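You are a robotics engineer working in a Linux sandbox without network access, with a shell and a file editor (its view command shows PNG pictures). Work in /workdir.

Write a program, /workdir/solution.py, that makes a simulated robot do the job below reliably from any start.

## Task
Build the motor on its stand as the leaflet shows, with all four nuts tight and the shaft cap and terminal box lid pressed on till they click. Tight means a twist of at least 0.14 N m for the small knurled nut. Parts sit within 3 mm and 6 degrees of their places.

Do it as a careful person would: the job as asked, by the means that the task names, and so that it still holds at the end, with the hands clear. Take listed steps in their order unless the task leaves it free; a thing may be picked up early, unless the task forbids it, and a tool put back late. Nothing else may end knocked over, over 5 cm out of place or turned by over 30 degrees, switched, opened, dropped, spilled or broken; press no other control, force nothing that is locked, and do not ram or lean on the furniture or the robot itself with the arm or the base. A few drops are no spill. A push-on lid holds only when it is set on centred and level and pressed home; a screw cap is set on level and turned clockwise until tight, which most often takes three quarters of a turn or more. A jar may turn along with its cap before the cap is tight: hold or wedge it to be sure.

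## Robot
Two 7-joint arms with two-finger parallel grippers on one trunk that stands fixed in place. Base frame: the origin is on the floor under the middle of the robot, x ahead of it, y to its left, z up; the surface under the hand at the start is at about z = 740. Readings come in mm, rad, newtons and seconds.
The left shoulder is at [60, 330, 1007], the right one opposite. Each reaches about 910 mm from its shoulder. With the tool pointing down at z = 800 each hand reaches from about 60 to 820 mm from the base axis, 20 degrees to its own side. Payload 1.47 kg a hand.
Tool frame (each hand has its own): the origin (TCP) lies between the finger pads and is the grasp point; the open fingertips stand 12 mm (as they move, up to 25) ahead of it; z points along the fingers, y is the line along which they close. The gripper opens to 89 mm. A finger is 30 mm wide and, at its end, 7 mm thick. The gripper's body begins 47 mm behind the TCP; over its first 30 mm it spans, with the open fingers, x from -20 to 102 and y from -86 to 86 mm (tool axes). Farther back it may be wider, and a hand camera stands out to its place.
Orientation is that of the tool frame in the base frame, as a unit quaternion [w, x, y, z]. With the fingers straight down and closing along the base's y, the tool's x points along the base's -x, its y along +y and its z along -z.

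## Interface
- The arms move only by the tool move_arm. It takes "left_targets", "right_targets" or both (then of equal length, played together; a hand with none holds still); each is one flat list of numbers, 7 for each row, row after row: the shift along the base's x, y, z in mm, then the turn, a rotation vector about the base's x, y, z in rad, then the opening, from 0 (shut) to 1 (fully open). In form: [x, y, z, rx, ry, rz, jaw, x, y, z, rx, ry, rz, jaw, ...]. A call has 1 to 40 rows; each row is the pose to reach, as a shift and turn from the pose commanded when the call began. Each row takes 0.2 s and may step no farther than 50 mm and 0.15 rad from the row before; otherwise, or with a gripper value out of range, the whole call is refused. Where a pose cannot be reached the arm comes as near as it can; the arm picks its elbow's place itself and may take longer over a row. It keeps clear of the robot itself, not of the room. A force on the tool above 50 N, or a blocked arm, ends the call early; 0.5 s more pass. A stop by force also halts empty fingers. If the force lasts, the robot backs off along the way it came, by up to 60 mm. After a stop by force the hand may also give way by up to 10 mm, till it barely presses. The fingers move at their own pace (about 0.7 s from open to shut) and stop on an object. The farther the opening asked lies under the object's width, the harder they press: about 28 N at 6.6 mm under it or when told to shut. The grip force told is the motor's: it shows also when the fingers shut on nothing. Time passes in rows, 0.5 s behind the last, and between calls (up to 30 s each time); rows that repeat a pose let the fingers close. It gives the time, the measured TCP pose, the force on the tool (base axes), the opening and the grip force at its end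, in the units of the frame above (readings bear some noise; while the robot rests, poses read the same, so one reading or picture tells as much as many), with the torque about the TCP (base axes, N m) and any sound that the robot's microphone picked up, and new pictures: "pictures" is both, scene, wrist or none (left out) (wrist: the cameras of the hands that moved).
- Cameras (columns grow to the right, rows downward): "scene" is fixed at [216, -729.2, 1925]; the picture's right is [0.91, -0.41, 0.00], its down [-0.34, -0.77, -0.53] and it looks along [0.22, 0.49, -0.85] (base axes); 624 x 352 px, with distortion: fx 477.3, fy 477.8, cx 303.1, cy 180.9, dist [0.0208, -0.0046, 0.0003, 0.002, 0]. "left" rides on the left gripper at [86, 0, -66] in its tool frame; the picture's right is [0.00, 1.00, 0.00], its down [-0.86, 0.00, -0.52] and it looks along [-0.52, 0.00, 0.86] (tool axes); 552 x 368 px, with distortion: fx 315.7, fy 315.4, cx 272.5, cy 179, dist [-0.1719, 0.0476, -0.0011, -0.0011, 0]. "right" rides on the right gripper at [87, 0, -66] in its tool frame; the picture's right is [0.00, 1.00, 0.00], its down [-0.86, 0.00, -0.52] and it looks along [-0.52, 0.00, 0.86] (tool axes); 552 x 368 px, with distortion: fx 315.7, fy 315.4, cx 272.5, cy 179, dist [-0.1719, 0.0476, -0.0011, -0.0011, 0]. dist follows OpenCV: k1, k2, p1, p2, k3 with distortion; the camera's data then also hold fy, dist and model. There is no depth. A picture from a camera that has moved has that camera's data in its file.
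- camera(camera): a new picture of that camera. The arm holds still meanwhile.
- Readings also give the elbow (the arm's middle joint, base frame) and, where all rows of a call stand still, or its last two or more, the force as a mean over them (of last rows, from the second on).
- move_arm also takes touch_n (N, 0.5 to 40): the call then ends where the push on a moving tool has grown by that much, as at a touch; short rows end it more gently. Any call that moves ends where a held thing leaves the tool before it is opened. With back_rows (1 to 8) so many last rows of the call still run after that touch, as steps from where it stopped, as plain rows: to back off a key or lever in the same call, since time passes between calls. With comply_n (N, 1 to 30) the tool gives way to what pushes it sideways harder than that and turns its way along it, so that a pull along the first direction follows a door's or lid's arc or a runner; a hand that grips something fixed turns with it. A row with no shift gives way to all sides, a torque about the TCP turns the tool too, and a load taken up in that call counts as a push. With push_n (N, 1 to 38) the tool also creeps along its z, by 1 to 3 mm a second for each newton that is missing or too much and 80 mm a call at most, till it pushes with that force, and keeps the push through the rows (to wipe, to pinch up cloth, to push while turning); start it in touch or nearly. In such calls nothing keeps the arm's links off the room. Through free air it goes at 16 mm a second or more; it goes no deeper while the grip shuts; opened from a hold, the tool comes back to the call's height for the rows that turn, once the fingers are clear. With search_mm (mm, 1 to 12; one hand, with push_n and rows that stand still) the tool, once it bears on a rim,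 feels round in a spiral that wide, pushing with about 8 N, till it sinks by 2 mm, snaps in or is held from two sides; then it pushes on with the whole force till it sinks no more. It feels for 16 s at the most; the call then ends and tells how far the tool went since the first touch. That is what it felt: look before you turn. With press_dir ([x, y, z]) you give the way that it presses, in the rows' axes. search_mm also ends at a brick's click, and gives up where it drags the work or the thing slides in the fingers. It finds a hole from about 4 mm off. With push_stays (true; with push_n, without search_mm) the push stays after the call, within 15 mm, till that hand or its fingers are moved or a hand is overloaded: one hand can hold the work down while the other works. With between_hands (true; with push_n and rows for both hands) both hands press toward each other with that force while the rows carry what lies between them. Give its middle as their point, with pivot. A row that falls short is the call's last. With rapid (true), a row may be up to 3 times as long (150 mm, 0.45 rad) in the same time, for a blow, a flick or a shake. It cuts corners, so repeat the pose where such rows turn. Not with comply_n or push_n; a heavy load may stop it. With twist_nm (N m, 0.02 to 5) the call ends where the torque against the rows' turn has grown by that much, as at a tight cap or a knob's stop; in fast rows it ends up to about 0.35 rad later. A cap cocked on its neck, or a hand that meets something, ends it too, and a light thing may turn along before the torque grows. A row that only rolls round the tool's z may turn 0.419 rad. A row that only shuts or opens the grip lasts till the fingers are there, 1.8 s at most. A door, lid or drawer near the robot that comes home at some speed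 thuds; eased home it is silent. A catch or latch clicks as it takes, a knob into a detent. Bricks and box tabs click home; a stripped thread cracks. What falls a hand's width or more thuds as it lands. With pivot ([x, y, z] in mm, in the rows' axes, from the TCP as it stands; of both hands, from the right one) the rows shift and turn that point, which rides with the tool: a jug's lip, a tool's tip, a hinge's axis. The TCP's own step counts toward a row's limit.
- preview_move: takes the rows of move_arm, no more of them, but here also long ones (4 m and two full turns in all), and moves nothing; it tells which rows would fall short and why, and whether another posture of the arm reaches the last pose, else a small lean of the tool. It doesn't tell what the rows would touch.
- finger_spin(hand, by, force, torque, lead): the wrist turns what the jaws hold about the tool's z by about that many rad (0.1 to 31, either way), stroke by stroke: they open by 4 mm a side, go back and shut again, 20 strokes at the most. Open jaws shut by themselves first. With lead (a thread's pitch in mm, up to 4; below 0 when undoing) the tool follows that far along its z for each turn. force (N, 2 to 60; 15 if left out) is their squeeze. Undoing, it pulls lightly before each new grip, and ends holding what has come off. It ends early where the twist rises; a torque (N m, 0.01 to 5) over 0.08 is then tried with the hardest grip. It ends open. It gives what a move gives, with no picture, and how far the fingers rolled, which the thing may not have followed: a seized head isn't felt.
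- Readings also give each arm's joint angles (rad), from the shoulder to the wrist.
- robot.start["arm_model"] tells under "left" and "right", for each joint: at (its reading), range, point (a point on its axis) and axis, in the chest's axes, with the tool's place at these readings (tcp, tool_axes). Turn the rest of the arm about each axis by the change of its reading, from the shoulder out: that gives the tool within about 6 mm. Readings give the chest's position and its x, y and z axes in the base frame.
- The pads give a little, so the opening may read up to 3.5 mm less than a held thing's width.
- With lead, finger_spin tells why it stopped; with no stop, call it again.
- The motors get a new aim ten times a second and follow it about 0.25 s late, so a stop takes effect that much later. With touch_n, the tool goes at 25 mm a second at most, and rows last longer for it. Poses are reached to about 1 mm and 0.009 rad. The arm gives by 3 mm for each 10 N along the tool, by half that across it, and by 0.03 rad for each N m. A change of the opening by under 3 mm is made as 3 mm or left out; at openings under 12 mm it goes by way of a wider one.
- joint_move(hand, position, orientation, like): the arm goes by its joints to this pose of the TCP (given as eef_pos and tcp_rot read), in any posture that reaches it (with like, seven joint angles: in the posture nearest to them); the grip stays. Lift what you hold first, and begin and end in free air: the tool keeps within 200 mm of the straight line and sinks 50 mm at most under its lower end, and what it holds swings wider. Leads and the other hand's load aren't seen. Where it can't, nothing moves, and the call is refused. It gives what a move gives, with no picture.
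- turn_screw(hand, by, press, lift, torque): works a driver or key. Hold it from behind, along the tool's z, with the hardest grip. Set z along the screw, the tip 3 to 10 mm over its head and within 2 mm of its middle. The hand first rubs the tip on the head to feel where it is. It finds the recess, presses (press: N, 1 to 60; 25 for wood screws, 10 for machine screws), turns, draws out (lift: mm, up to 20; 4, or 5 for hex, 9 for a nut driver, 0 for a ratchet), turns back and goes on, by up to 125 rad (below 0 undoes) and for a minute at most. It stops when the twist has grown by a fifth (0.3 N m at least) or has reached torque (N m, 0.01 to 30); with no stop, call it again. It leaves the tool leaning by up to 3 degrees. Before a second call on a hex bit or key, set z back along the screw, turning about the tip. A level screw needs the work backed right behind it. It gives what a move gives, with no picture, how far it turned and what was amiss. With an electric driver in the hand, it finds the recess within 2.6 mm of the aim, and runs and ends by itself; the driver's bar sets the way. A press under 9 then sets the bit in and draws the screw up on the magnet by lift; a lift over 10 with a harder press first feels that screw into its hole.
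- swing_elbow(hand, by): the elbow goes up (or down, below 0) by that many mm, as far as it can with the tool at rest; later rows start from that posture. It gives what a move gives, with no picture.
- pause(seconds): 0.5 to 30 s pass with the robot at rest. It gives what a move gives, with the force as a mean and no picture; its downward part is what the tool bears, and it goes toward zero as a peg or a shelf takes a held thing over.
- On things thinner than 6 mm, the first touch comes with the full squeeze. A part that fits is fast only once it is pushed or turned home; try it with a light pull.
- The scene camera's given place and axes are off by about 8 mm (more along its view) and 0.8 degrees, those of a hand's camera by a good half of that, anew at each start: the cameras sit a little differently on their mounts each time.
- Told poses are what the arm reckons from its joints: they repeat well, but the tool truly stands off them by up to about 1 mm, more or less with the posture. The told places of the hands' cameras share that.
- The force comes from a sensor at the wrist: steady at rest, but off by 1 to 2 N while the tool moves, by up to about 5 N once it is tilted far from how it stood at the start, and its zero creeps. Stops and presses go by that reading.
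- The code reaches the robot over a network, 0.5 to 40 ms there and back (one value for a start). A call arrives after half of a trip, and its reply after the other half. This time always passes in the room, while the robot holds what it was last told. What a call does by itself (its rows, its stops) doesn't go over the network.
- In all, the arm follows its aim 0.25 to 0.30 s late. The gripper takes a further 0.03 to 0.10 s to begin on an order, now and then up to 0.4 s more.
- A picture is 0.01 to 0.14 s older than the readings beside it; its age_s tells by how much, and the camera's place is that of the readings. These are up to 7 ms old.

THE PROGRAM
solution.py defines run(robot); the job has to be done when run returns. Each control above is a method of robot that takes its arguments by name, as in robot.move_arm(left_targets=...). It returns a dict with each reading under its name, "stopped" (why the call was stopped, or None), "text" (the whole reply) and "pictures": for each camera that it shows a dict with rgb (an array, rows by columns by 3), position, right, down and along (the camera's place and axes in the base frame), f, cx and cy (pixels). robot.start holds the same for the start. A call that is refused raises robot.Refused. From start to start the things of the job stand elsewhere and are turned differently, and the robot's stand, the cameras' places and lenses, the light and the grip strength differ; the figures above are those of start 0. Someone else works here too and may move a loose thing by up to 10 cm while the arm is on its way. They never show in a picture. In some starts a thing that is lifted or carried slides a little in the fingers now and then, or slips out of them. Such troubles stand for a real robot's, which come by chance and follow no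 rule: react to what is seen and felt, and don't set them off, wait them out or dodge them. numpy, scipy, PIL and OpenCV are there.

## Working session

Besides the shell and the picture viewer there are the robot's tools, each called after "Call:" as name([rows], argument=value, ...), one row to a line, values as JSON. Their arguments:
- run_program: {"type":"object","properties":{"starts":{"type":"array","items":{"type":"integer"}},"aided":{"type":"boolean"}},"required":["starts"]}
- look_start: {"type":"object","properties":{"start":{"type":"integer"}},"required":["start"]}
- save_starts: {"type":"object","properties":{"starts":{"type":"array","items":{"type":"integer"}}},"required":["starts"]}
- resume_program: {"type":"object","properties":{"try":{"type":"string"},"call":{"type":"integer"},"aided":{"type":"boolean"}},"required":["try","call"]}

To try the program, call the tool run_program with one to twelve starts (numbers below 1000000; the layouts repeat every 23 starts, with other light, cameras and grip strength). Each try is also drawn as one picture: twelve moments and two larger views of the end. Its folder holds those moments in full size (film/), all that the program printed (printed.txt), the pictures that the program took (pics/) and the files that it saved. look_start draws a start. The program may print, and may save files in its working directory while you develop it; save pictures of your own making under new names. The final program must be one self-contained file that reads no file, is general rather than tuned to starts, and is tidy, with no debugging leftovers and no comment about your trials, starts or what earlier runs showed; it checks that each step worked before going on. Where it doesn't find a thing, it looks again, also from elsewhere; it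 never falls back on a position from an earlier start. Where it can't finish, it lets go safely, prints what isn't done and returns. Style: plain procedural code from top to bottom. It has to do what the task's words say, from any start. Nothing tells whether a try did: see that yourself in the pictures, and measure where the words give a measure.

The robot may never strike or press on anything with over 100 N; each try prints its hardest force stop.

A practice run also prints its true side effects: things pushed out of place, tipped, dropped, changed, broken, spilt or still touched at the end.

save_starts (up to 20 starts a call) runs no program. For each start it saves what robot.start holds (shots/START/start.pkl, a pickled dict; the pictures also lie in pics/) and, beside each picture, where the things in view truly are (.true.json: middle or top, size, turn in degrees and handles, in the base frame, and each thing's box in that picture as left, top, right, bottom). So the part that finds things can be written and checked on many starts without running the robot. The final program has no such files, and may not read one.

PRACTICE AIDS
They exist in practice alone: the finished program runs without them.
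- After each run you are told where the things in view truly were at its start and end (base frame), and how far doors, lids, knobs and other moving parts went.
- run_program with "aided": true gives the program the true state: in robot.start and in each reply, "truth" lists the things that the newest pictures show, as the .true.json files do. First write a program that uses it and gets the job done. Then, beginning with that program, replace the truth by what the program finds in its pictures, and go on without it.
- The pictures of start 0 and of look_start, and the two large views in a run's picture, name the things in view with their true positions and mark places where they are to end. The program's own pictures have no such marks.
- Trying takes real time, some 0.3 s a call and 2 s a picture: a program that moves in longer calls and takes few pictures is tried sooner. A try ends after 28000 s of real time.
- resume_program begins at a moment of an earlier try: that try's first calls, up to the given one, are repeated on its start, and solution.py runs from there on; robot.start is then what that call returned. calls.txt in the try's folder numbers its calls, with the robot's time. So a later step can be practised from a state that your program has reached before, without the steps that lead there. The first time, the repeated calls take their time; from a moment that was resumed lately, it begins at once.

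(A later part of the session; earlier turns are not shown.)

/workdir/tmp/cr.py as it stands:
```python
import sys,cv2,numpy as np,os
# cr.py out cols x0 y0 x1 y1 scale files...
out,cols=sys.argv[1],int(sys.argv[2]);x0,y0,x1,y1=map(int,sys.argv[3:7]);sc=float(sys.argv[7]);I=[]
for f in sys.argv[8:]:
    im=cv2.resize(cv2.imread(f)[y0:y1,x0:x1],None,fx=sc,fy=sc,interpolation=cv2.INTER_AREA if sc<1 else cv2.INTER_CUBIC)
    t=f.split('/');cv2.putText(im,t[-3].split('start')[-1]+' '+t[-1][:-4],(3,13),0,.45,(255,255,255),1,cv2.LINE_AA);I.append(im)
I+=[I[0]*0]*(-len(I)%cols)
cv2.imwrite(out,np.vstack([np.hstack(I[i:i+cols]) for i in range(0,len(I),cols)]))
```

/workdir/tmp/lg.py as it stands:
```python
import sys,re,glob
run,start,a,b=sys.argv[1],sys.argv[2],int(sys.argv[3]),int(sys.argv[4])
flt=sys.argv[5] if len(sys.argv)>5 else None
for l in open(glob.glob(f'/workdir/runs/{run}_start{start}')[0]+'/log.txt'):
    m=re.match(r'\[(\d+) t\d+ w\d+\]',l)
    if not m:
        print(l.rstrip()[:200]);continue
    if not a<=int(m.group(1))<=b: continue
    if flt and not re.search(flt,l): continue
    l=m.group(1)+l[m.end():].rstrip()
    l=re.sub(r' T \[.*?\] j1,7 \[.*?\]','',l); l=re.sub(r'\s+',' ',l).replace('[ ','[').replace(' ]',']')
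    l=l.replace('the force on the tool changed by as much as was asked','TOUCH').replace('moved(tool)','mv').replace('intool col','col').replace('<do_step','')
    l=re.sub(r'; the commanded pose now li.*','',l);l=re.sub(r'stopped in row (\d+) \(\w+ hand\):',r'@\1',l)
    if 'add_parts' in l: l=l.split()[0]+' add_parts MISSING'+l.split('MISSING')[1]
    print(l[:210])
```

View /workdir/tmp/o.jpg

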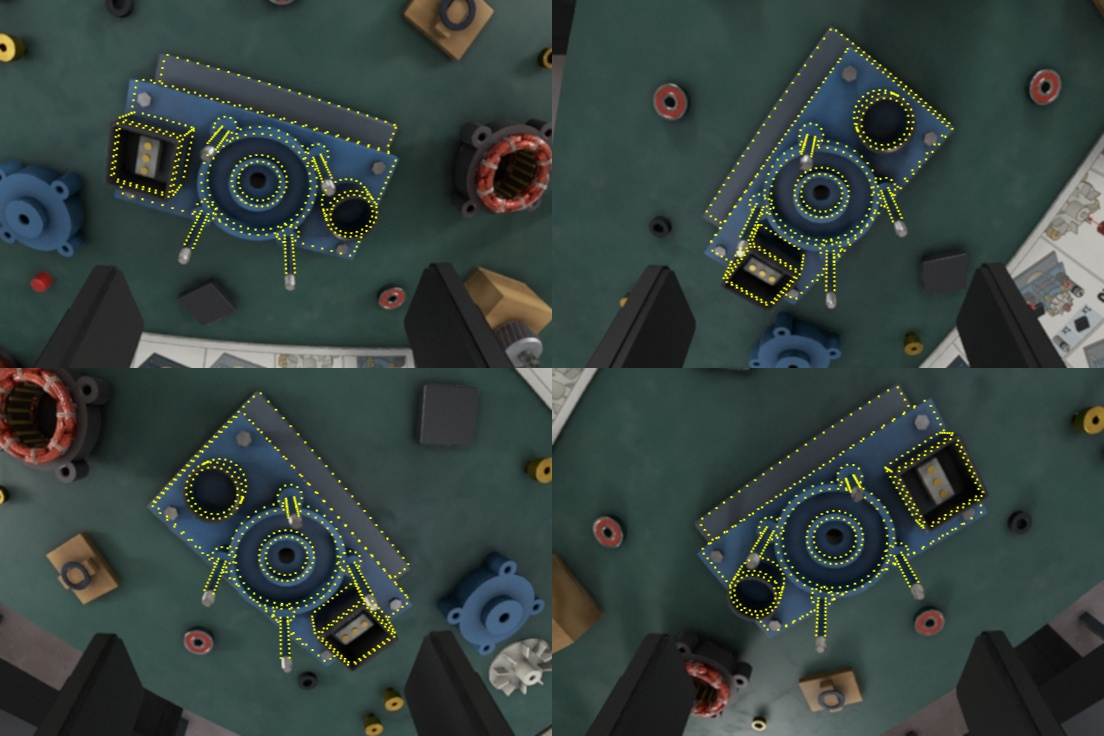

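```bash
cd /workdir; python3 tmp/lg.py 016 37 80 116; echo; python3 tmp/lg.py 016 39 78 106
```

```text
80 L settle<line_up 2 p [518.2 -51.3 887.9] tip 133.2 yaw 79/0 gap 82.0 28N F [0.1 0.4 -7.1]
81 L settle<line_up 2 p [517. -50.9 887.5] tip 132.8 yaw 79/0 gap 82.0 28N F [0.2 0.4 -7.2]
82 L settle<line_up 2 p [516.7 -51.9 889.] tip 134.3 yaw 79/0 gap 82.0 28N F [0. 0.2 -7.1]
83 L settle<line_up 2 p [517.8 -52. 887.4] tip 132.7 yaw 79/0 gap 82.0 28N F [0.1 0.4 -7.2]
84 L lower<set_in 18 p [517.2 -52.5 822.3] tip 67.6 yaw 79/0 gap 82.0 28N F [-1.1 1.5 -4.2] @18 TOUCH
84 ** lower stator foot 52.2
85 L let_go<set_in 2 p [518.2 -52. 822.2] tip 70.1 yaw 79/0 gap 88.8 0N F [0. 0.2 -0.2]
86 L rise<let_go 6 p [517.8 -52. 891.9] tip 139.8 yaw 79/0 gap 88.8 0N F [0.2 0.3 -0.1]
86 ** set_in
87 fit is_seated stator q 0.52 n 520 mv [0.3 -0.1 -1.1] z 51.6 lean 0.9 yaw -101.1 at [517.3 -52.4] col 0.81 TRUE-est [-1.3 -0.6] z 52 tilt 0 yaw 169.0
87 ** is_seated stator True
87 === STEP 3 rotor
87 ** plan_grasp rotor [521.5 214.8 749.] -> left 105 0 True
88 L travel<approach 12 p [521.1 216.3 945.8] tip 185.0 yaw 105/0 gap 60.0 0N F [0.1 0.3 0.1]
89 fit locate<approach rotor q 0.63 n 258 mv [-0.2 -0.2 -0.] z 9.0 lean 0.0 yaw 0.0 at [520.9 215.7] col 0.95 TRUE-est [-0.9 -0.7] z 9 tilt 0 yaw -118.0
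89 ** approach
90 L grasp 1 p [521.2 216.1 946.] tip 181.0 yaw 105/0 gap 17.6 0N F [0. 0.5 -0.1]
91 L settle<grasp 2 p [522. 217.3 929.9] tip 164.9 yaw 105/0 gap 17.6 0N F [0. 0.2 0.]
92 L settle<grasp 2 p [520.8 216.4 930.] tip 165.0 yaw 105/0 gap 17.6 0N F [0.1 0.3 0.2]
93 L grasp 2 p [520.4 216.1 889.2] tip 124.2 yaw 105/0 gap 17.6 0N F [-0.1 0.4 0.]
94 L grasp 2 p [520.4 216.1 889.] tip 124.2 yaw 105/0 gap 7.6 28N F [-0.2 0.4 -0.1]
95 L rise<grasp 5 p [521.4 216. 944.2] tip 179.4 yaw 105/0 gap 7.6 28N F [0. 0.4 -3.2]
95 ** grasp
96 L travel<line_up 16 p [516.9 -51.3 982.7] tip 217.9 yaw 79/-0 gap 7.6 28N F [0.1 0.4 -3.3]
97 fit measure_hold<line_up rotor q 0.33 n 186 mv [0. 0.1 0.] z 102.8 lean 0.1 yaw -25.8 at [516.6 -51.5] intool [-1.3 0.1 140.] col 0.97 TRUE-est [-1.6 -0.5] z 97 tilt 0 yaw -145.0
97 fit measure_hold<line_up rotor q 0.58 n 192 mv [0.8 0. -0.3] z 101.7 lean 12.4 yaw -25.5 at [513.7 -66.6] intool [14. 0. 141.2] col 1.00 TRUE-est [1.3 14.6] z 97 tilt 0 yaw -145.0
97 ** measure_hold slid 21.6
97 fit follow_stand<line_up stand q 0.77 n 607 mv [0.3 -0.2 0.] z 0.0 lean 0.0 yaw -101.2 at [517.4 -52.3] intool TRUE-est [-1. 0.4] z 0 tilt 0 yaw -101.0
97 fit follow_stand<line_up stand q 0.77 n 607 mv [0.3 -0.2 0.] z 0.0 lean 0.0 yaw -101.2 at [517.4 -52.3] intool TRUE-est [-1. 0.4] z 0 tilt 0 yaw -101.0
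98 L settle<line_up 3 p [514.3 -67.1 979.9] tip 215.1 yaw 79/12 gap 7.6 28N F [0. 0.5 -3.2]
99 L lower<set_in 22 p [515.6 -66.8 937.3] tip 172.5 yaw 79/12 gap 7.6 28N F [-0.2 1.2 -2.3] @14 TOUCH
99 ** lower rotor foot 56.4
100 L rise<set_in 5 p [514.5 -67.4 984.4] tip 219.6 yaw 79/12 gap 7.6 28N F [0. 0.5 -3.1]
101 L travel<line_up 2 p [514.8 -67. 982.8] tip 218.0 yaw 79/12 gap 7.6 28N F [-0.1 0.6 -3.2]
102 fit measure_hold<line_up rotor q 0.19 n 192 mv [-0. -0.1 0.] z 102.1 lean 0.1 yaw -25.8 at [517.4 -52.1] intool [14. -0.1 141.2] col 0.64 TRUE-est [-2.4 -5.9] z 94 tilt 5 yaw -146.0
102 fit measure_hold<line_up rotor q 0.57 n 206 mv [-0.2 0.1 -0.4] z 97.9 lean 0.3 yaw -25.8 at [515.9 -59.] intool [21.8 0.1 143.8] col 1.00 TRUE-est [-0.9 1.] z 94 tilt 5 yaw -146.0
102 ** measure_hold slid 8.3
102 fit follow_stand<line_up stand q 0.74 n 483 mv [0.3 0.3 -0.1] z 0.0 lean 0.0 yaw -101.1 at [517. -52.6] intool TRUE-est [-0.6 0.7] z 0 tilt 0 yaw -101.0
102 fit follow_stand<line_up stand q 0.73 n 482 mv [0.1 -0.6 -0.] z 0.0 lean 0.0 yaw -101.1 at [517.1 -52.6] intool TRUE-est [-0.6 0.7] z 0 tilt 0 yaw -101.0
103 L settle<line_up 2 p [515.6 -60.4 984.3] tip 219.5 yaw 79/12 gap 7.6 28N F [0.1 0.3 -2.9]
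104 L lower<set_in 22 p [516.2 -60.7 945.1] tip 180.3 yaw 79/12 gap 7.6 28N F [0.2 0.5 -1.9] @13 TOUCH
104 ** lower rotor foot 60.2
105 L rise<set_in 4 p [515.8 -60.2 987.5] tip 222.7 yaw 79/12 gap 7.6 28N F [0. 0.6 -3.1]
106 L travel<line_up 2 p [515.8 -60.2 987.5] tip 222.7 yaw 79/12 gap 7.6 28N F [0.2 0.6 -2.9]
107 fit measure_hold<line_up rotor q 0.50 n 206 mv [-0. -0. -0.] z 102.3 lean 0.3 yaw -25.8 at [517.2 -52.] intool [21.8 0.1 143.8] col 1.00 TRUE-est [-1.2 1.] z 99 tilt 5 yaw -146.0
107 fit measure_hold<line_up rotor q 0.57 n 211 mv [-1.8 -0.1 1.2] z 95.2 lean 5.4 yaw -25.8 at [519.6 -39.6] intool [10.9 -0. 153.4] col 1.00 TRUE-est [-3.6 -11.4] z 99 tilt 5 yaw -146.0
107 ** measure_hold slid 0.0
107 fit follow_stand<line_up stand q 0.74 n 505 mv [0.1 -0.2 -0.] z 0.0 lean 0.0 yaw -101.1 at [517.2 -52.7] intool TRUE-est [-0.8 0.8] z 0 tilt 0 yaw -101.0
107 fit follow_stand<line_up stand q 0.74 n 505 mv [0.1 -0.2 -0.] z 0.0 lean 0.0 yaw -101.1 at [517.2 -52.7] intool TRUE-est [-0.8 0.8] z 0 tilt 0 yaw -101.0
108 L settle<line_up 2 p [515.8 -60.2 984.4] tip 219.6 yaw 79/12 gap 7.6 28N F [0.3 0.7 -3.1]
109 L lower<set_in 22 p [516.3 -61.1 944.8] tip 180.0 yaw 79/12 gap 7.6 28N F [-0.1 0.5 -1.9] @14 TOUCH
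109 ** lower rotor foot 59.6
110 L rise<set_in 4 p [515.7 -60.7 987.5] tip 222.7 yaw 79/12 gap 7.6 28N F [0.2 0.5 -3.4]
110 !! set_in TROUBLE the rotor doesn't go in
110 ** plan_set_down (array([696., 232., 740.]), np.float64(105.0))
111 L travel<set_down 19 p [699. 225.3 910.6] tip 145.8 yaw 105/12 gap 7.6 28N F [0.1 0.4 -3.3]
112 L lower<set_down 9 p [698.9 224.7 886.2] tip 121.4 yaw 105/12 gap 7.6 28N F [0.2 0.5 -2.2] @9 TOUCH
112 ** lower rotor foot 0.9
113 L let_go<set_down 2 p [698.9 224.8 886.2] tip 121.2 yaw 105/12 gap 15.2 0N F [0.2 0.4 0.]
114 L rise<let_go 5 p [699. 224.5 942.7] tip 177.7 yaw 105/12 gap 15.2 0N F [0.1 0.6 -0.2]
114 ** set_down
114 ** recover
114 ** plan_grasp rotor [696.2 231.5 740.] -> left 105 0 True
115 L travel<approach 5 p [696.4 233.5 935.6] tip 174.8 yaw 105/0 gap 60.0 0N F [0.2 0.6 -0.1]
116 fit locate<approach rotor q 0.04 n 258 mv [0.5 0. 0.] z 0.0 lean 0.0 yaw -0.2 at [698. 216.6] col 0.00 TRUE-est [17. -73.6] z -9 tilt 90 yaw -178.0

78 L let_go<set_in 2 p [606.1 40.9 821.2] tip 69.1 yaw 30/0 gap 88.8 0N F [0.1 0.2 -0.3]
79 L rise<let_go 6 p [606.4 41.1 891.2] tip 139.1 yaw 30/0 gap 88.8 0N F [0.3 0.4 0.]
79 ** set_in
80 fit is_seated stator q 0.57 n 541 mv [-0.2 0. 0.3] z 52.7 lean 0.5 yaw 29.5 at [605.2 40.5] col 0.87 TRUE-est [-0.2 0.5] z 52 tilt 0 yaw 120.0
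80 ** is_seated stator True
80 === STEP 3 rotor
80 ** plan_grasp rotor [788.1 323.1 749.] -> left 30 10 True
81 L travel<approach 14 p [785.1 322.2 945.3] tip 184.5 yaw 30/10 gap 60.0 0N F [0.3 0.6 0.]
82 fit locate<approach rotor q 0.59 n 259 mv [0.2 0.3 -0.] z 9.0 lean 0.0 yaw 0.0 at [787.1 322.8] col 0.95 TRUE-est [-1.1 -0.8] z 9 tilt 0 yaw -73.0
82 ** approach
83 L grasp 1 p [785.1 322.2 945.1] tip 180.1 yaw 30/10 gap 17.7 0N F [-0.1 0.1 0.2]
84 L settle<grasp 2 p [783.6 321.3 929.8] tip 164.8 yaw 30/10 gap 17.7 0N F [0. 0.3 0.3]
85 L grasp 2 p [784.1 321.1 887.7] tip 122.7 yaw 30/10 gap 17.7 0N F [0. 0.3 0.3]
86 L grasp 2 p [784. 321.2 887.7] tip 123.0 yaw 30/10 gap 7.5 26N F [-0.3 0.5 0.4]
87 L rise<grasp 5 p [784. 320.8 942.1] tip 177.4 yaw 30/10 gap 7.5 26N F [0.1 0.4 -2.8]
87 ** grasp
88 L travel<line_up 18 p [600.7 40.4 982.8] tip 218.1 yaw -1/10 gap 7.5 25N F [0.1 0.5 -3.2]
89 fit measure_hold<line_up rotor q 0.32 n 197 mv [0. 0.2 0.] z 104.4 lean 0.0 yaw -30.5 at [604.6 39.9] intool [19.8 0.2 137.3] col 0.99 TRUE-est [-1.6 0.1] z 104 tilt 0 yaw -104.0
89 fit measure_hold<line_up rotor q 0.75 n 205 mv [-0.4 0.3 0.1] z 94.9 lean 2.2 yaw -30.5 at [612.8 39.9] intool [13.3 0.3 148.] col 1.00 TRUE-est [-9.8 0.1] z 104 tilt 0 yaw -104.0
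89 ** measure_hold slid 13.7
89 fit follow_stand<line_up stand q 0.65 n 730 mv [0.2 0.2 -0.] z -0.0 lean 0.0 yaw 29.6 at [604.8 40.6] intool TRUE-est [0.4 -0.7] z 0 tilt 0 yaw 29.0
89 fit follow_stand<line_up stand q 0.65 n 730 mv [0.2 0.2 -0.] z -0.0 lean 0.0 yaw 29.6 at [604.8 40.6] intool TRUE-est [0.4 -0.7] z 0 tilt 0 yaw 29.0
90 L settle<line_up 2 p [598.8 40.6 986.9] tip 222.2 yaw -1/8 gap 7.5 26N F [0.1 0.1 -3.3]
91 L lower<set_in 22 p [599.2 40.9 938.] tip 173.3 yaw -1/8 gap 7.5 26N F [0. 0.4 -1.7] @16 TOUCH
91 ** lower rotor foot 49.8
92 L rise<set_in 5 p [598.7 41.3 990.9] tip 226.2 yaw -1/8 gap 7.5 26N F [-0.1 0.1 -3.3]
93 L travel<line_up 2 p [599.3 39.9 990.8] tip 226.1 yaw -0/8 gap 7.5 26N F [-0.2 0.6 -3.3]
94 fit measure_hold<line_up rotor q 0.73 n 205 mv [0. 0. 0.] z 102.6 lean 0.1 yaw -30.5 at [605.6 39.3] intool [13.4 0.3 148.] col 1.00 TRUE-est [-6.6 -0.3] z 111 tilt 3 yaw -104.0
94 fit measure_hold<line_up rotor q 0.74 n 205 mv [0.3 -0. -0.1] z 102.6 lean 0.2 yaw -30.5 at [605.3 39.3] intool [13.6 0.3 147.9] col 1.00 TRUE-est [-6.3 -0.3] z 111 tilt 3 yaw -104.0
94 ** measure_hold slid 0.0
94 fit follow_stand<line_up stand q 0.66 n 785 mv [-0.3 -0.3 0.] z -0.0 lean 0.0 yaw 29.5 at [605.1 40.3] intool TRUE-est [0. -0.4] z 0 tilt 0 yaw 29.0
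94 fit follow_stand<line_up stand q 0.66 n 785 mv [0.6 -0.3 -0.1] z -0.0 lean 0.0 yaw 29.5 at [605.2 40.4] intool TRUE-est [-0. -0.4] z 0 tilt 0 yaw 29.0
95 L settle<line_up 2 p [597.9 41.7 986.6] tip 221.9 yaw -0/8 gap 7.5 26N F [-0.1 0.1 -3.1]
96 L settle<line_up 2 p [598.7 40. 987.9] tip 223.2 yaw -0/8 gap 7.5 26N F [-0.1 0.5 -3.4]
97 L lower<set_in 22 p [599.2 39.7 938.] tip 173.3 yaw -0/8 gap 7.5 26N F [-0.1 0.2 -2.3] @16 TOUCH
97 ** lower rotor foot 49.8
98 L rise<set_in 5 p [598.7 40.2 990.4] tip 225.7 yaw -0/8 gap 7.5 26N F [0. 0.1 -3.2]
99 L travel<line_up 2 p [598.8 40.3 991.6] tip 226.9 yaw -0/8 gap 7.5 26N F [0. 0. -3.]
100 fit measure_hold<line_up rotor q 0.74 n 205 mv [-0. -0.1 -0.] z 103.4 lean 0.1 yaw -30.5 at [605. 39.8] intool [13.3 0.2 148.] col 0.98 TRUE-est [-6. 0.2] z 112 tilt 2 yaw -105.0
100 fit measure_hold<line_up rotor q 0.75 n 205 mv [0.1 -0.1 -0.1] z 103.5 lean 0.2 yaw -30.5 at [604.9 39.8] intool [13.4 0.2 147.9] col 0.98 TRUE-est [-5.9 0.2] z 112 tilt 2 yaw -105.0
100 ** measure_hold slid 0.0
100 fit follow_stand<line_up stand q 0.68 n 788 mv [0.2 -0. -0.] z -0.0 lean 0.0 yaw 29.5 at [604.9 40.3] intool TRUE-est [0.3 -0.3] z 0 tilt 0 yaw 29.0
100 fit follow_stand<line_up stand q 0.68 n 788 mv [0.2 -0. -0.] z -0.0 lean 0.0 yaw 29.5 at [604.9 40.3] intool TRUE-est [0.3 -0.3] z 0 tilt 0 yaw 29.0
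101 L settle<line_up 2 p [599.2 39.9 987.6] tip 222.9 yaw -0/8 gap 7.5 26N F [0.1 0.2 -3.]
102 L settle<line_up 2 p [597.9 39.7 987.3] tip 222.6 yaw -0/8 gap 7.5 26N F [-0.1 0.5 -3.4]
103 L settle<line_up 2 p [598.9 41.4 987.1] tip 222.4 yaw -0/8 gap 7.5 26N F [0.4 0.2 -3.5]
104 L settle<line_up 2 p [598.5 40.3 988.3] tip 223.6 yaw -0/8 gap 7.5 26N F [-0.1 0.7 -2.8]
105 L lower<set_in 22 p [599.4 40.1 938.1] tip 173.4 yaw -0/8 gap 7.5 26N F [0.1 0.7 -2.] @16 TOUCH
105 ** lower rotor foot 49.9
106 L rise<set_in 5 p [598.8 39.9 990.5] tip 225.8 yaw -0/8 gap 7.5 26N F [0.1 0.3 -3.2]
106 !! set_in TROUBLE the rotor doesn't go in
106 ** plan_set_down (array([484., 388., 740.]), np.float64(30.0))
```

```bash
cd /workdir/runs; ls 016_start39/dbg/0089* 016_start37/dbg/0097* 016_start43/dbg/*hold_rotor*; python3 ../tmp/cr.py ../tmp/o.jpg 3 380 60 720 560 1.15 016_start39/dbg/0089_measure_hold_rotor*.jpg $(ls 016_start43/dbg/*hold_rotor*|head -1) 016_start37/dbg/0097_measure_hold_rotor*.jpg $(ls 016_start40/dbg/*hold_rotor*|head -1); grep -h "measure_hold<line_up rotor" 016_*/log.txt | sed -e 's/fit measure_hold<line_up//' -e 's/  */ /g' | cut -c1-190 | awk 'NR<=200' | grep -v "^\[1[3-9][0-9] t[23]\|^\[2" | head -50
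```

```text
016_start37/dbg/0097.pkl
016_start37/dbg/0097_follow_stand_stand_22.jpg
016_start37/dbg/0097_follow_stand_stand_23.jpg
016_start37/dbg/0097_measure_hold_rotor_20.jpg
016_start37/dbg/0097_measure_hold_rotor_21.jpg
016_start39/dbg/0089.pkl
016_start39/dbg/0089_follow_stand_stand_22.jpg
016_start39/dbg/0089_follow_stand_stand_23.jpg
016_start39/dbg/0089_measure_hold_rotor_20.jpg
016_start39/dbg/0089_measure_hold_rotor_21.jpg
016_start43/dbg/0092_measure_hold_rotor_20.jpg
016_start43/dbg/0092_measure_hold_rotor_21.jpg
[97 t183 w386] rotor q 0.33 n 186 moved(tool) [0. 0.1 0. ] z 102.8 lean 0.1 yaw -25.8 at [516.6 -51.5] intool [ -1.3 0.1 140. ] col 0.97 TRUE-est [-1.6 -0.5] z 97 tilt 0 yaw -145.0
[97 t183 w386] rotor q 0.58 n 192 moved(tool) [ 0.8 0. -0.3] z 101.7 lean 12.4 yaw -25.5 at [513.7 -66.6] intool [ 14. 0. 141.2] col 1.00 TRUE-est [ 1.3 14.6] z 97 tilt 0 yaw -145.0
[102 t191 w402] rotor q 0.19 n 192 moved(tool) [-0. -0.1 0. ] z 102.1 lean 0.1 yaw -25.8 at [517.4 -52.1] intool [ 14. -0.1 141.2] col 0.64 TRUE-est [-2.4 -5.9] z 94 tilt 5 yaw -146.0
[102 t191 w402] rotor q 0.57 n 206 moved(tool) [-0.2 0.1 -0.4] z 97.9 lean 0.3 yaw -25.8 at [515.9 -59. ] intool [ 21.8 0.1 143.8] col 1.00 TRUE-est [-0.9 1. ] z 94 tilt 5 yaw -146.0
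[107 t198 w417] rotor q 0.50 n 206 moved(tool) [-0. -0. -0.] z 102.3 lean 0.3 yaw -25.8 at [517.2 -52. ] intool [ 21.8 0.1 143.8] col 1.00 TRUE-est [-1.2 1. ] z 99 tilt 5 yaw -146.0
[107 t198 w418] rotor q 0.57 n 211 moved(tool) [-1.8 -0.1 1.2] z 95.2 lean 5.4 yaw -25.8 at [519.6 -39.6] intool [ 10.9 -0. 153.4] col 1.00 TRUE-est [ -3.6 -11.4] z 99 tilt 5 yaw -146.0
[89 t170 w366] rotor q 0.32 n 197 moved(tool) [0. 0.2 0. ] z 104.4 lean 0.0 yaw -30.5 at [604.6 39.9] intool [ 19.8 0.2 137.3] col 0.99 TRUE-est [-1.6 0.1] z 104 tilt 0 yaw -104.0
[89 t170 w367] rotor q 0.75 n 205 moved(tool) [-0.4 0.3 0.1] z 94.9 lean 2.2 yaw -30.5 at [612.8 39.9] intool [ 13.3 0.3 148. ] col 1.00 TRUE-est [-9.8 0.1] z 104 tilt 0 yaw -104.0
[94 t178 w383] rotor q 0.73 n 205 moved(tool) [0. 0. 0.] z 102.6 lean 0.1 yaw -30.5 at [605.6 39.3] intool [ 13.4 0.3 148. ] col 1.00 TRUE-est [-6.6 -0.3] z 111 tilt 3 yaw -104.0
[94 t178 w383] rotor q 0.74 n 205 moved(tool) [ 0.3 -0. -0.1] z 102.6 lean 0.2 yaw -30.5 at [605.3 39.3] intool [ 13.6 0.3 147.9] col 1.00 TRUE-est [-6.3 -0.3] z 111 tilt 3 yaw -104.0
[100 t187 w401] rotor q 0.74 n 205 moved(tool) [-0. -0.1 -0. ] z 103.4 lean 0.1 yaw -30.5 at [605. 39.8] intool [ 13.3 0.2 148. ] col 0.98 TRUE-est [-6. 0.2] z 112 tilt 2 yaw -105.0
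[100 t187 w402] rotor q 0.75 n 205 moved(tool) [ 0.1 -0.1 -0.1] z 103.5 lean 0.2 yaw -30.5 at [604.9 39.8] intool [ 13.4 0.2 147.9] col 0.98 TRUE-est [-5.9 0.2] z 112 tilt 2 yaw -105.0
[121 t221 w458] rotor q 0.52 n 177 moved(tool) [-0. -0. -0.] z 104.0 lean 0.1 yaw -30.5 at [604.9 40.3] intool [ -0.3 -0. 139.6] col 1.00 TRUE-est [-0.9 0.7] z 103 tilt 0 yaw -105.0
[121 t221 w458] rotor q 0.80 n 189 moved(tool) [-0.4 -0. 0.6] z 94.4 lean 0.3 yaw -30.5 at [609.3 40.2] intool [ -4.7 -0. 149.2] col 1.00 TRUE-est [-5.3 0.8] z 103 tilt 0 yaw -105.0
[127 t230 w474] rotor q 0.76 n 189 moved(tool) [0.1 0. 0. ] z 102.3 lean 0.3 yaw -30.5 at [606.4 40. ] intool [ -4.7 -0. 149.2] col 1.00 TRUE-est [-6.4 -0. ] z 112 tilt 0 yaw -105.0
[127 t230 w474] rotor q 0.78 n 189 moved(tool) [0.1 0. 0.4] z 102.0 lean 0.3 yaw -30.5 at [606.4 40. ] intool [ -4.7 0. 149.6] col 1.00 TRUE-est [-6.4 -0. ] z 112 tilt 0 yaw -105.0
[129 t229 w436] rotor q 0.52 n 173 moved(tool) [-0. 0.3 -0. ] z 102.7 lean 0.2 yaw -30.7 at [631. -25.6] intool [-10.3 0.3 139.8] col 1.00 TRUE-est [-0. -1.4] z 102 tilt 0 yaw -142.0
[129 t229 w436] rotor q 0.54 n 187 moved(tool) [-0.4 0.4 0.1] z 92.1 lean 1.5 yaw -30.7 at [631. -23.2] intool [-13.6 0.4 150.2] col 1.00 TRUE-est [ 0. -3.8] z 102 tilt 0 yaw -142.0
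[94 t188 w392] rotor q 0.54 n 179 moved(tool) [0. 0.3 0. ] z 102.1 lean 0.2 yaw -44.1 at [592.7 57.9] intool [ -0.3 0.3 140. ] col 1.00 TRUE-est [-0.7 1.1] z 101 tilt 0 yaw -112.0
[94 t188 w392] rotor q 0.61 n 193 moved(tool) [-0.6 0.3 0.2] z 91.9 lean 0.0 yaw -44.1 at [591.5 53.5] intool [ -4.9 0.3 150.2] col 1.00 TRUE-est [0.5 5.5] z 101 tilt 0 yaw -112.0
[92 t179 w357] rotor q 0.60 n 178 moved(tool) [ 0. -0.1 0. ] z 102.4 lean 0.1 yaw -37.8 at [478.4 -8.5] intool [ -0.1 -0.1 139.5] col 1.00 TRUE-est [0.6 0.5] z 102 tilt 0 yaw -122.0
[92 t179 w357] rotor q 0.49 n 188 moved(tool) [0.5 0.5 0. ] z 98.4 lean 0.6 yaw -37.8 at [478.4 -9.2] intool [ -0.5 0.5 143.5] col 1.00 TRUE-est [0.6 1.2] z 102 tilt 0 yaw -122.0
[111 t207 w405] rotor q 0.36 n 181 moved(tool) [ 0. -0.2 0. ] z 102.9 lean 0.1 yaw -15.8 at [567.6 -67.7] intool [ 1. -0.2 139.5] col 0.98 TRUE-est [ 1.4 -1.3] z 102 tilt 0 yaw -85.0
[111 t207 w406] rotor q 0.41 n 214 moved(tool) [ 1.5 0.3 -0.1] z 98.0 lean 0.7 yaw -15.8 at [567.1 -67.1] intool [ 0.5 0.3 144.3] col 1.00 TRUE-est [ 1.9 -1.9] z 102 tilt 0 yaw -85.0
[118 t216 w422] rotor q 0.47 n 181 moved(tool) [-0. -0.1 -0. ] z 103.0 lean 0.1 yaw -15.8 at [567.5 -68.2] intool [ 1. -0.3 139.5] col 0.98 TRUE-est [ 0.5 -0.8] z 102 tilt 1 yaw -84.0
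[118 t216 w422] rotor q 0.65 n 195 moved(tool) [-1.2 -0.4 0.6] z 93.4 lean 0.6 yaw -15.8 at [567.8 -63. ] intool [ -4.1 -0.5 149.1] col 1.00 TRUE-est [ 0.2 -6. ] z 102 tilt 1 yaw -84.0
[124 t224 w437] rotor q 0.44 n 181 moved(tool) [-0. -0. -0.] z 103.3 lean 0.1 yaw -15.8 at [566.7 -67.5] intool [ 1. -0.3 139.5] col 0.98 TRUE-est [ 0.3 -0.5] z 103 tilt 1 yaw -84.0
[124 t224 w437] rotor q 0.64 n 196 moved(tool) [-0.6 -0.3 0.3] z 93.0 lean 0.5 yaw -15.8 at [566.9 -62. ] intool [ -4.6 -0.6 149.8] col 1.00 TRUE-est [ 0.1 -6. ] z 103 tilt 1 yaw -84.0
```

View /workdir/tmp/o.jpg

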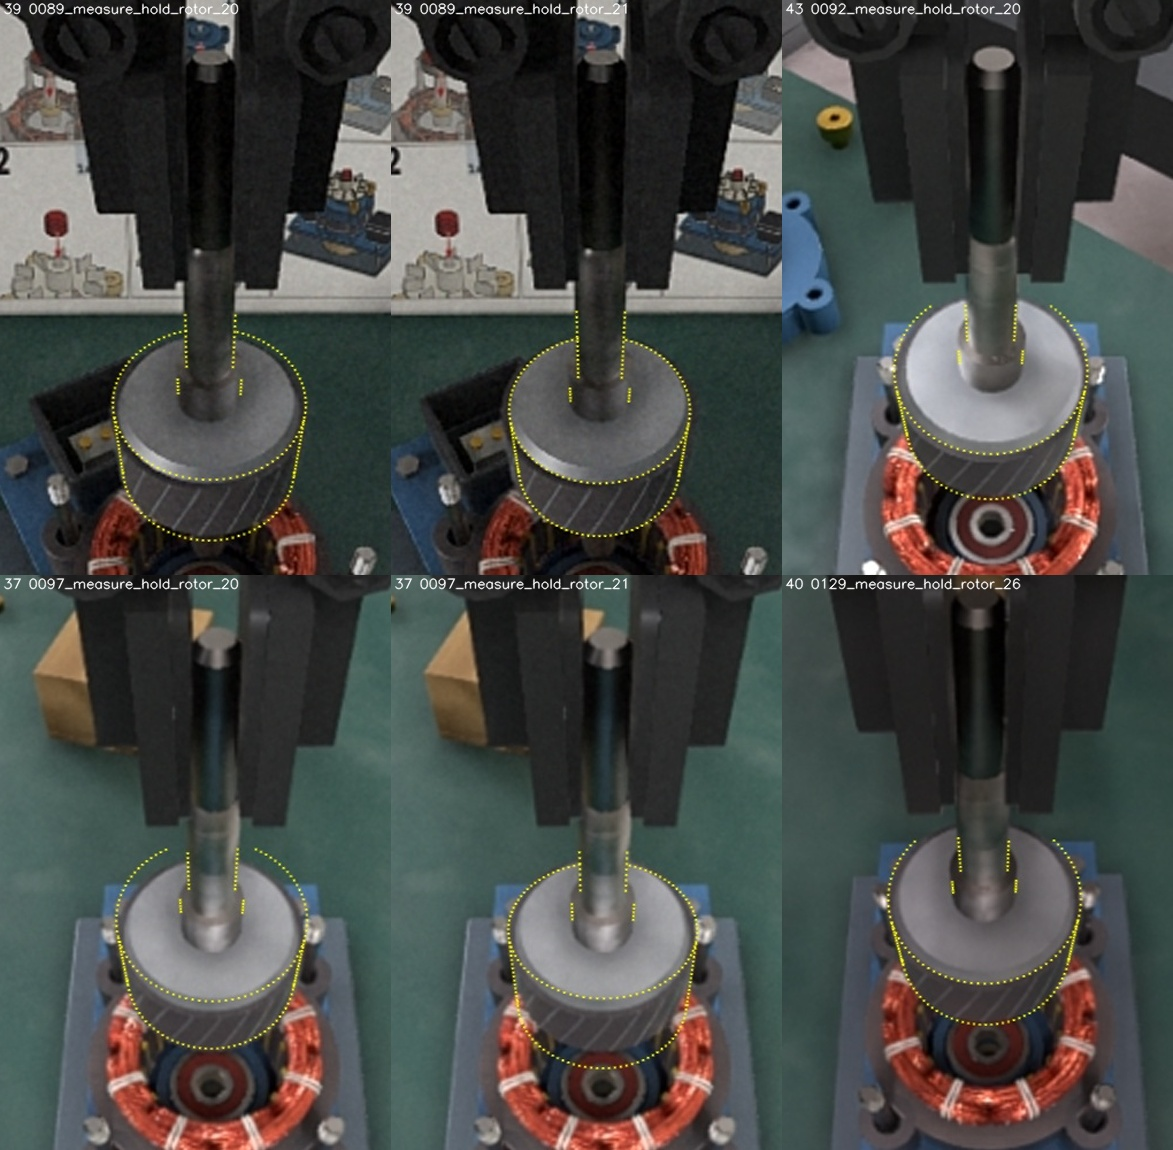

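```bash
cd /workdir; python3 tmp/lg.py 016 41 160 204 | grep -v follow_stand; echo; python3 tmp/lg.py 016 41 270 277 | grep -v follow_stand
```

```text
160 R roll<start_thread 13 p [552.9 34.9 889.6] tip 124.6 yaw -296/0 gap 19.9 28N F [2.1 -1. 3.6]
161 R start_thread<set_in 4 p [552.9 34.9 889.6] tip 124.6 yaw -296/0 gap 19.9 28N F [1.7 -0.2 0.6] @4 TOUCH
162 R roll<screw_down 14 p [551.7 35.9 889.4] tip 124.7 yaw 0/0 gap 29.0 0N F [0.7 0.5 0.5]
163 R settle<screw_down 2 p [552.6 34. 887.] tip 122.3 yaw 0/0 gap 29.0 0N F [0.6 0. 0.2]
164 R settle<screw_down 2 p [553. 35. 887.] tip 122.3 yaw 0/0 gap 29.0 0N F [0.7 -0.2 0.1]
165 R roll<screw_down 14 p [553.1 34.8 886.3] tip 121.3 yaw -296/0 gap 20.6 18N F [0.1 -0.4 0.2]
166 R roll<screw_down 14 p [553.2 34.8 886.8] tip 122.1 yaw 0/0 gap 28.7 0N F [0.5 0.1 0.1]
167 R roll<screw_down 14 p [553. 34.7 885.9] tip 120.9 yaw -296/0 gap 20.6 18N F [0.9 0.2 0.2]
168 R roll<screw_down 14 p [552.5 35.9 886.4] tip 121.7 yaw 0/0 gap 29.0 0N F [0.5 0.2 0.]
169 R roll<screw_down 14 p [552.9 35. 885.9] tip 120.9 yaw -296/0 gap 20.6 18N F [1.2 0.4 0.4]
170 R roll<screw_down 14 p [553. 35.6 887.3] tip 122.6 yaw 0/0 gap 28.7 0N F [0.3 0. 0.]
171 R roll<screw_down 14 p [552.9 35.5 887.1] tip 122.1 yaw -296/0 gap 20.3 18N F [0.3 0.5 0.3]
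172 R roll<screw_down 14 p [553.6 35.3 886.1] tip 121.4 yaw 0/0 gap 29.7 0N F [0.7 -0.2 0.]
173 R roll<screw_down 14 p [553.2 35.4 885.5] tip 120.5 yaw -296/0 gap 19.9 17N F [1.3 0.3 -1.6]
174 R roll<screw_down 14 p [552.9 34.5 886.4] tip 121.7 yaw 0/0 gap 29.7 0N F [0.5 -0.2 -0.1]
175 R roll<screw_down 14 p [553.3 35.5 885.9] tip 120.9 yaw -296/0 gap 20.3 18N F [0.3 1. 0.2]
176 R roll<screw_down 14 p [552.4 35.6 886.9] tip 122.2 yaw 0/0 gap 28.7 0N F [0.7 0.2 0.4]
177 R roll<screw_down 14 p [553. 34.8 885.8] tip 120.8 yaw -99/-0 gap 19.9 14N F [-0.5 0.2 -0.1] @7 the torque grew by the amount asked; the commanded pose is now the measured one
178 R screw_down<set_in finger_spin p [553. 35.2 885.8] tip 121.2 yaw -134/-0 gap 31.1 0N F [0.4 0. 0.2] fingers rolled: 0.367 | strokes: 2 | stopped: the twist at the wrist rose to the torque asked for
179 R let_go<set_in 2 p [552.9 35.2 885.8] tip 121.8 yaw -134/-0 gap 39.2 0N F [0.4 0. 0.1]
180 R rise<let_go 3 p [553.1 35.3 914.2] tip 150.2 yaw -134/-0 gap 39.2 0N F [0.3 0.1 0.4]
180 ** set_in
181 fit is_seated nut q 0.87 n 101 mv [0.1 -0. -1.2] z 108.2 lean 2.1 yaw 165.8 at [553.7 34.9] col 1.00 TRUE-est [-0.7 0.1] z 108 tilt 0 yaw -98.0
181 ** is_seated nut True
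181 === STEP 8 nut
181 ** plan_grasp nut [379.7 -162.9 740.] -> left 210 0 True
182 R travel<park 17 p [398.5 -419.9 1059.4] tip 295.4 yaw -185/0 gap 39.2 0N F [0.5 0.4 -0.2]
183 L travel<approach 22 p [378.3 -162.6 815.7] tip 51.1 yaw 210/0 gap 30.8 0N F [0.3 -0.6 0.1]
184 fit locate<approach nut q 0.88 n 101 mv [0. 0.3 -0.] z 0.0 lean 0.0 yaw 0.0 at [380.2 -163.4] col 1.00 TRUE-est [-1.2 0.4] z 0 tilt 0 yaw 161.0
184 ** approach
185 L grasp 1 p [378.4 -162.7 816.1] tip 51.5 yaw 210/0 gap 30.8 0N F [0.4 -0.5 0.2]
186 L settle<grasp 3 p [380.1 -163.7 795.8] tip 31.2 yaw 210/0 gap 30.8 0N F [0.3 -0.6 -0.2]
187 L settle<grasp 2 p [378.6 -164.3 795.5] tip 30.9 yaw 210/0 gap 30.8 0N F [0.5 -0.7 0.]
188 L settle<grasp 2 p [380.2 -162.7 796.7] tip 32.1 yaw 210/0 gap 30.8 0N F [0.3 -0.6 0.1]
189 L settle<grasp 2 p [379. -163.4 795.6] tip 31.0 yaw 210/0 gap 30.8 0N F [0.4 -0.8 0.1]
190 L grasp 1 p [379. -164.2 776.6] tip 12.0 yaw 210/0 gap 30.8 0N F [0.2 -0.6 0.2]
191 L grasp 2 p [379. -164.3 776.7] tip 11.7 yaw 210/0 gap 20.6 28N F [0.4 -0.5 0.2]
192 L rise<grasp 4 p [378.8 -163.9 812.] tip 47.0 yaw 210/0 gap 20.6 28N F [0.5 -0.5 -0.2]
192 ** grasp
193 L travel<line_up 28 p [632.1 81.2 903.5] tip 138.5 yaw 308/0 gap 20.6 27N F [0.1 -0.5 -0.4]
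194 fit measure_hold<line_up nut q 0.73 n 69 mv [-0.2 -0.1 -0.] z 127.0 lean 0.3 yaw 98.3 at [631.9 81.2] intool [0.7 -0.1 36.6] col 1.00 TRUE-est [-0.9 -0.2] z 127 tilt 0 yaw -101.0
194 fit measure_hold<line_up nut q 0.73 n 69 mv [-0.3 -0.1 -0.2] z 127.2 lean 1.2 yaw 98.3 at [632. 81.1] intool [0.6 -0.1 36.4] col 1.00 TRUE-est [-1. -0.1] z 127 tilt 0 yaw -101.0
194 ** measure_hold slid 0.0
195 L settle<line_up 2 p [630.5 81.8 899.6] tip 134.6 yaw 308/0 gap 20.6 28N F [0.1 -0.3 0.]
196 L settle<line_up 2 p [632. 82.5 899.7] tip 134.7 yaw 308/0 gap 20.6 29N F [0.2 -0.5 -0.1]
197 L lower<set_in 5 p [631.5 81.5 891.] tip 126.0 yaw 308/0 gap 20.6 28N F [1. -1.2 -2.] @4 TOUCH
197 ** lower nut foot 114.5
198 L roll<start_thread 13 p [631.4 82.4 890.1] tip 125.1 yaw 12/0 gap 20.6 28N F [-2.5 -0.4 3.]
199 L start_thread<set_in 4 p [631.5 82.2 890.1] tip 125.1 yaw 12/0 gap 20.6 28N F [0.5 -1. -2.1]
200 L rise<set_in 2 p [630.7 82.9 892.5] tip 127.5 yaw 12/-0 gap 20.6 28N F [5.2 -3.4 -17.4]
201 L travel<line_up 25 p [631.7 82. 954.3] tip 189.7 yaw 13/0 gap 5.6 0N F [0.2 -0.3 0.] @3 the held thing left the tool; the commanded pose is now the measured one
201 !! set_in TROUBLE the nut slipped out of the fingers
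202 L travel<look_at 5 p [593.9 70.2 1018.6] tip 266.5 yaw 17/-15 gap 88.9 0N F [-0.1 -0.6 0.3]
203 add_parts MISSING ['nut']
204 L travel<look_at 13 p [640.7 -5.3 1007.7] tip 255.6 yaw 97/-5 gap 88.9 0N F [0.3 -0.5 0.1]

270 L settle<line_up 2 p [629.4 84.4 899.3] tip 134.3 yaw 309/0 gap 20.3 28N F [0.7 -6.2 17.2]
271 L settle<line_up 2 p [629.4 84.4 899.3] tip 134.3 yaw 309/0 gap 20.3 28N F [0.6 -7. 16.5]
272 L settle<line_up 2 p [628.6 85.6 899.2] tip 134.2 yaw 309/0 gap 20.3 28N F [1.2 -7.1 15.1]
273 L lower<set_in 5 p [628.5 85.8 899.2] tip 134.2 yaw 309/0 gap 20.3 28N F [0.1 -0.2 0.6] @2 TOUCH
273 ** lower nut foot 122.3
274 L rise<set_in 2 p [629.2 85.5 904.] tip 139.0 yaw 309/0 gap 20.3 28N F [0.8 -0.4 -0.5]
275 L travel<line_up 2 p [629.2 85.5 904.] tip 139.0 yaw 309/0 gap 20.3 28N F [0.5 -0.3 -0.4]
276 fit measure_hold<line_up nut q 0.25 n 68 mv [1.3 -0. 0.] z 127.1 lean 0.4 yaw -21.7 at [630.2 85.4] intool [-0.2 0. 37.] col 0.96 TRUE-est [-0.2 -1.4] z 113 tilt 0 yaw -25.0
276 fit measure_hold<line_up nut q 0.53 n 68 mv [-0.3 0.1 -0.6] z 137.7 lean 1.4 yaw -21.7 at [633.1 81.9] intool [-4.8 0.1 26.4] col 1.00 TRUE-est [-3.1 2.1] z 113 tilt 0 yaw -25.0
276 ** measure_hold slid 11.8
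276 !! set_in TROUBLE the nut has slid in the fingers
276 ** plan_set_down (array([660., 200., 740.]), np.float64(315.0))
277 L travel<set_down 12 p [655.9 203.1 790.9] tip 25.9 yaw 315/-1 gap 20.3 28N F [0.4 -0.4 -0.7]
```

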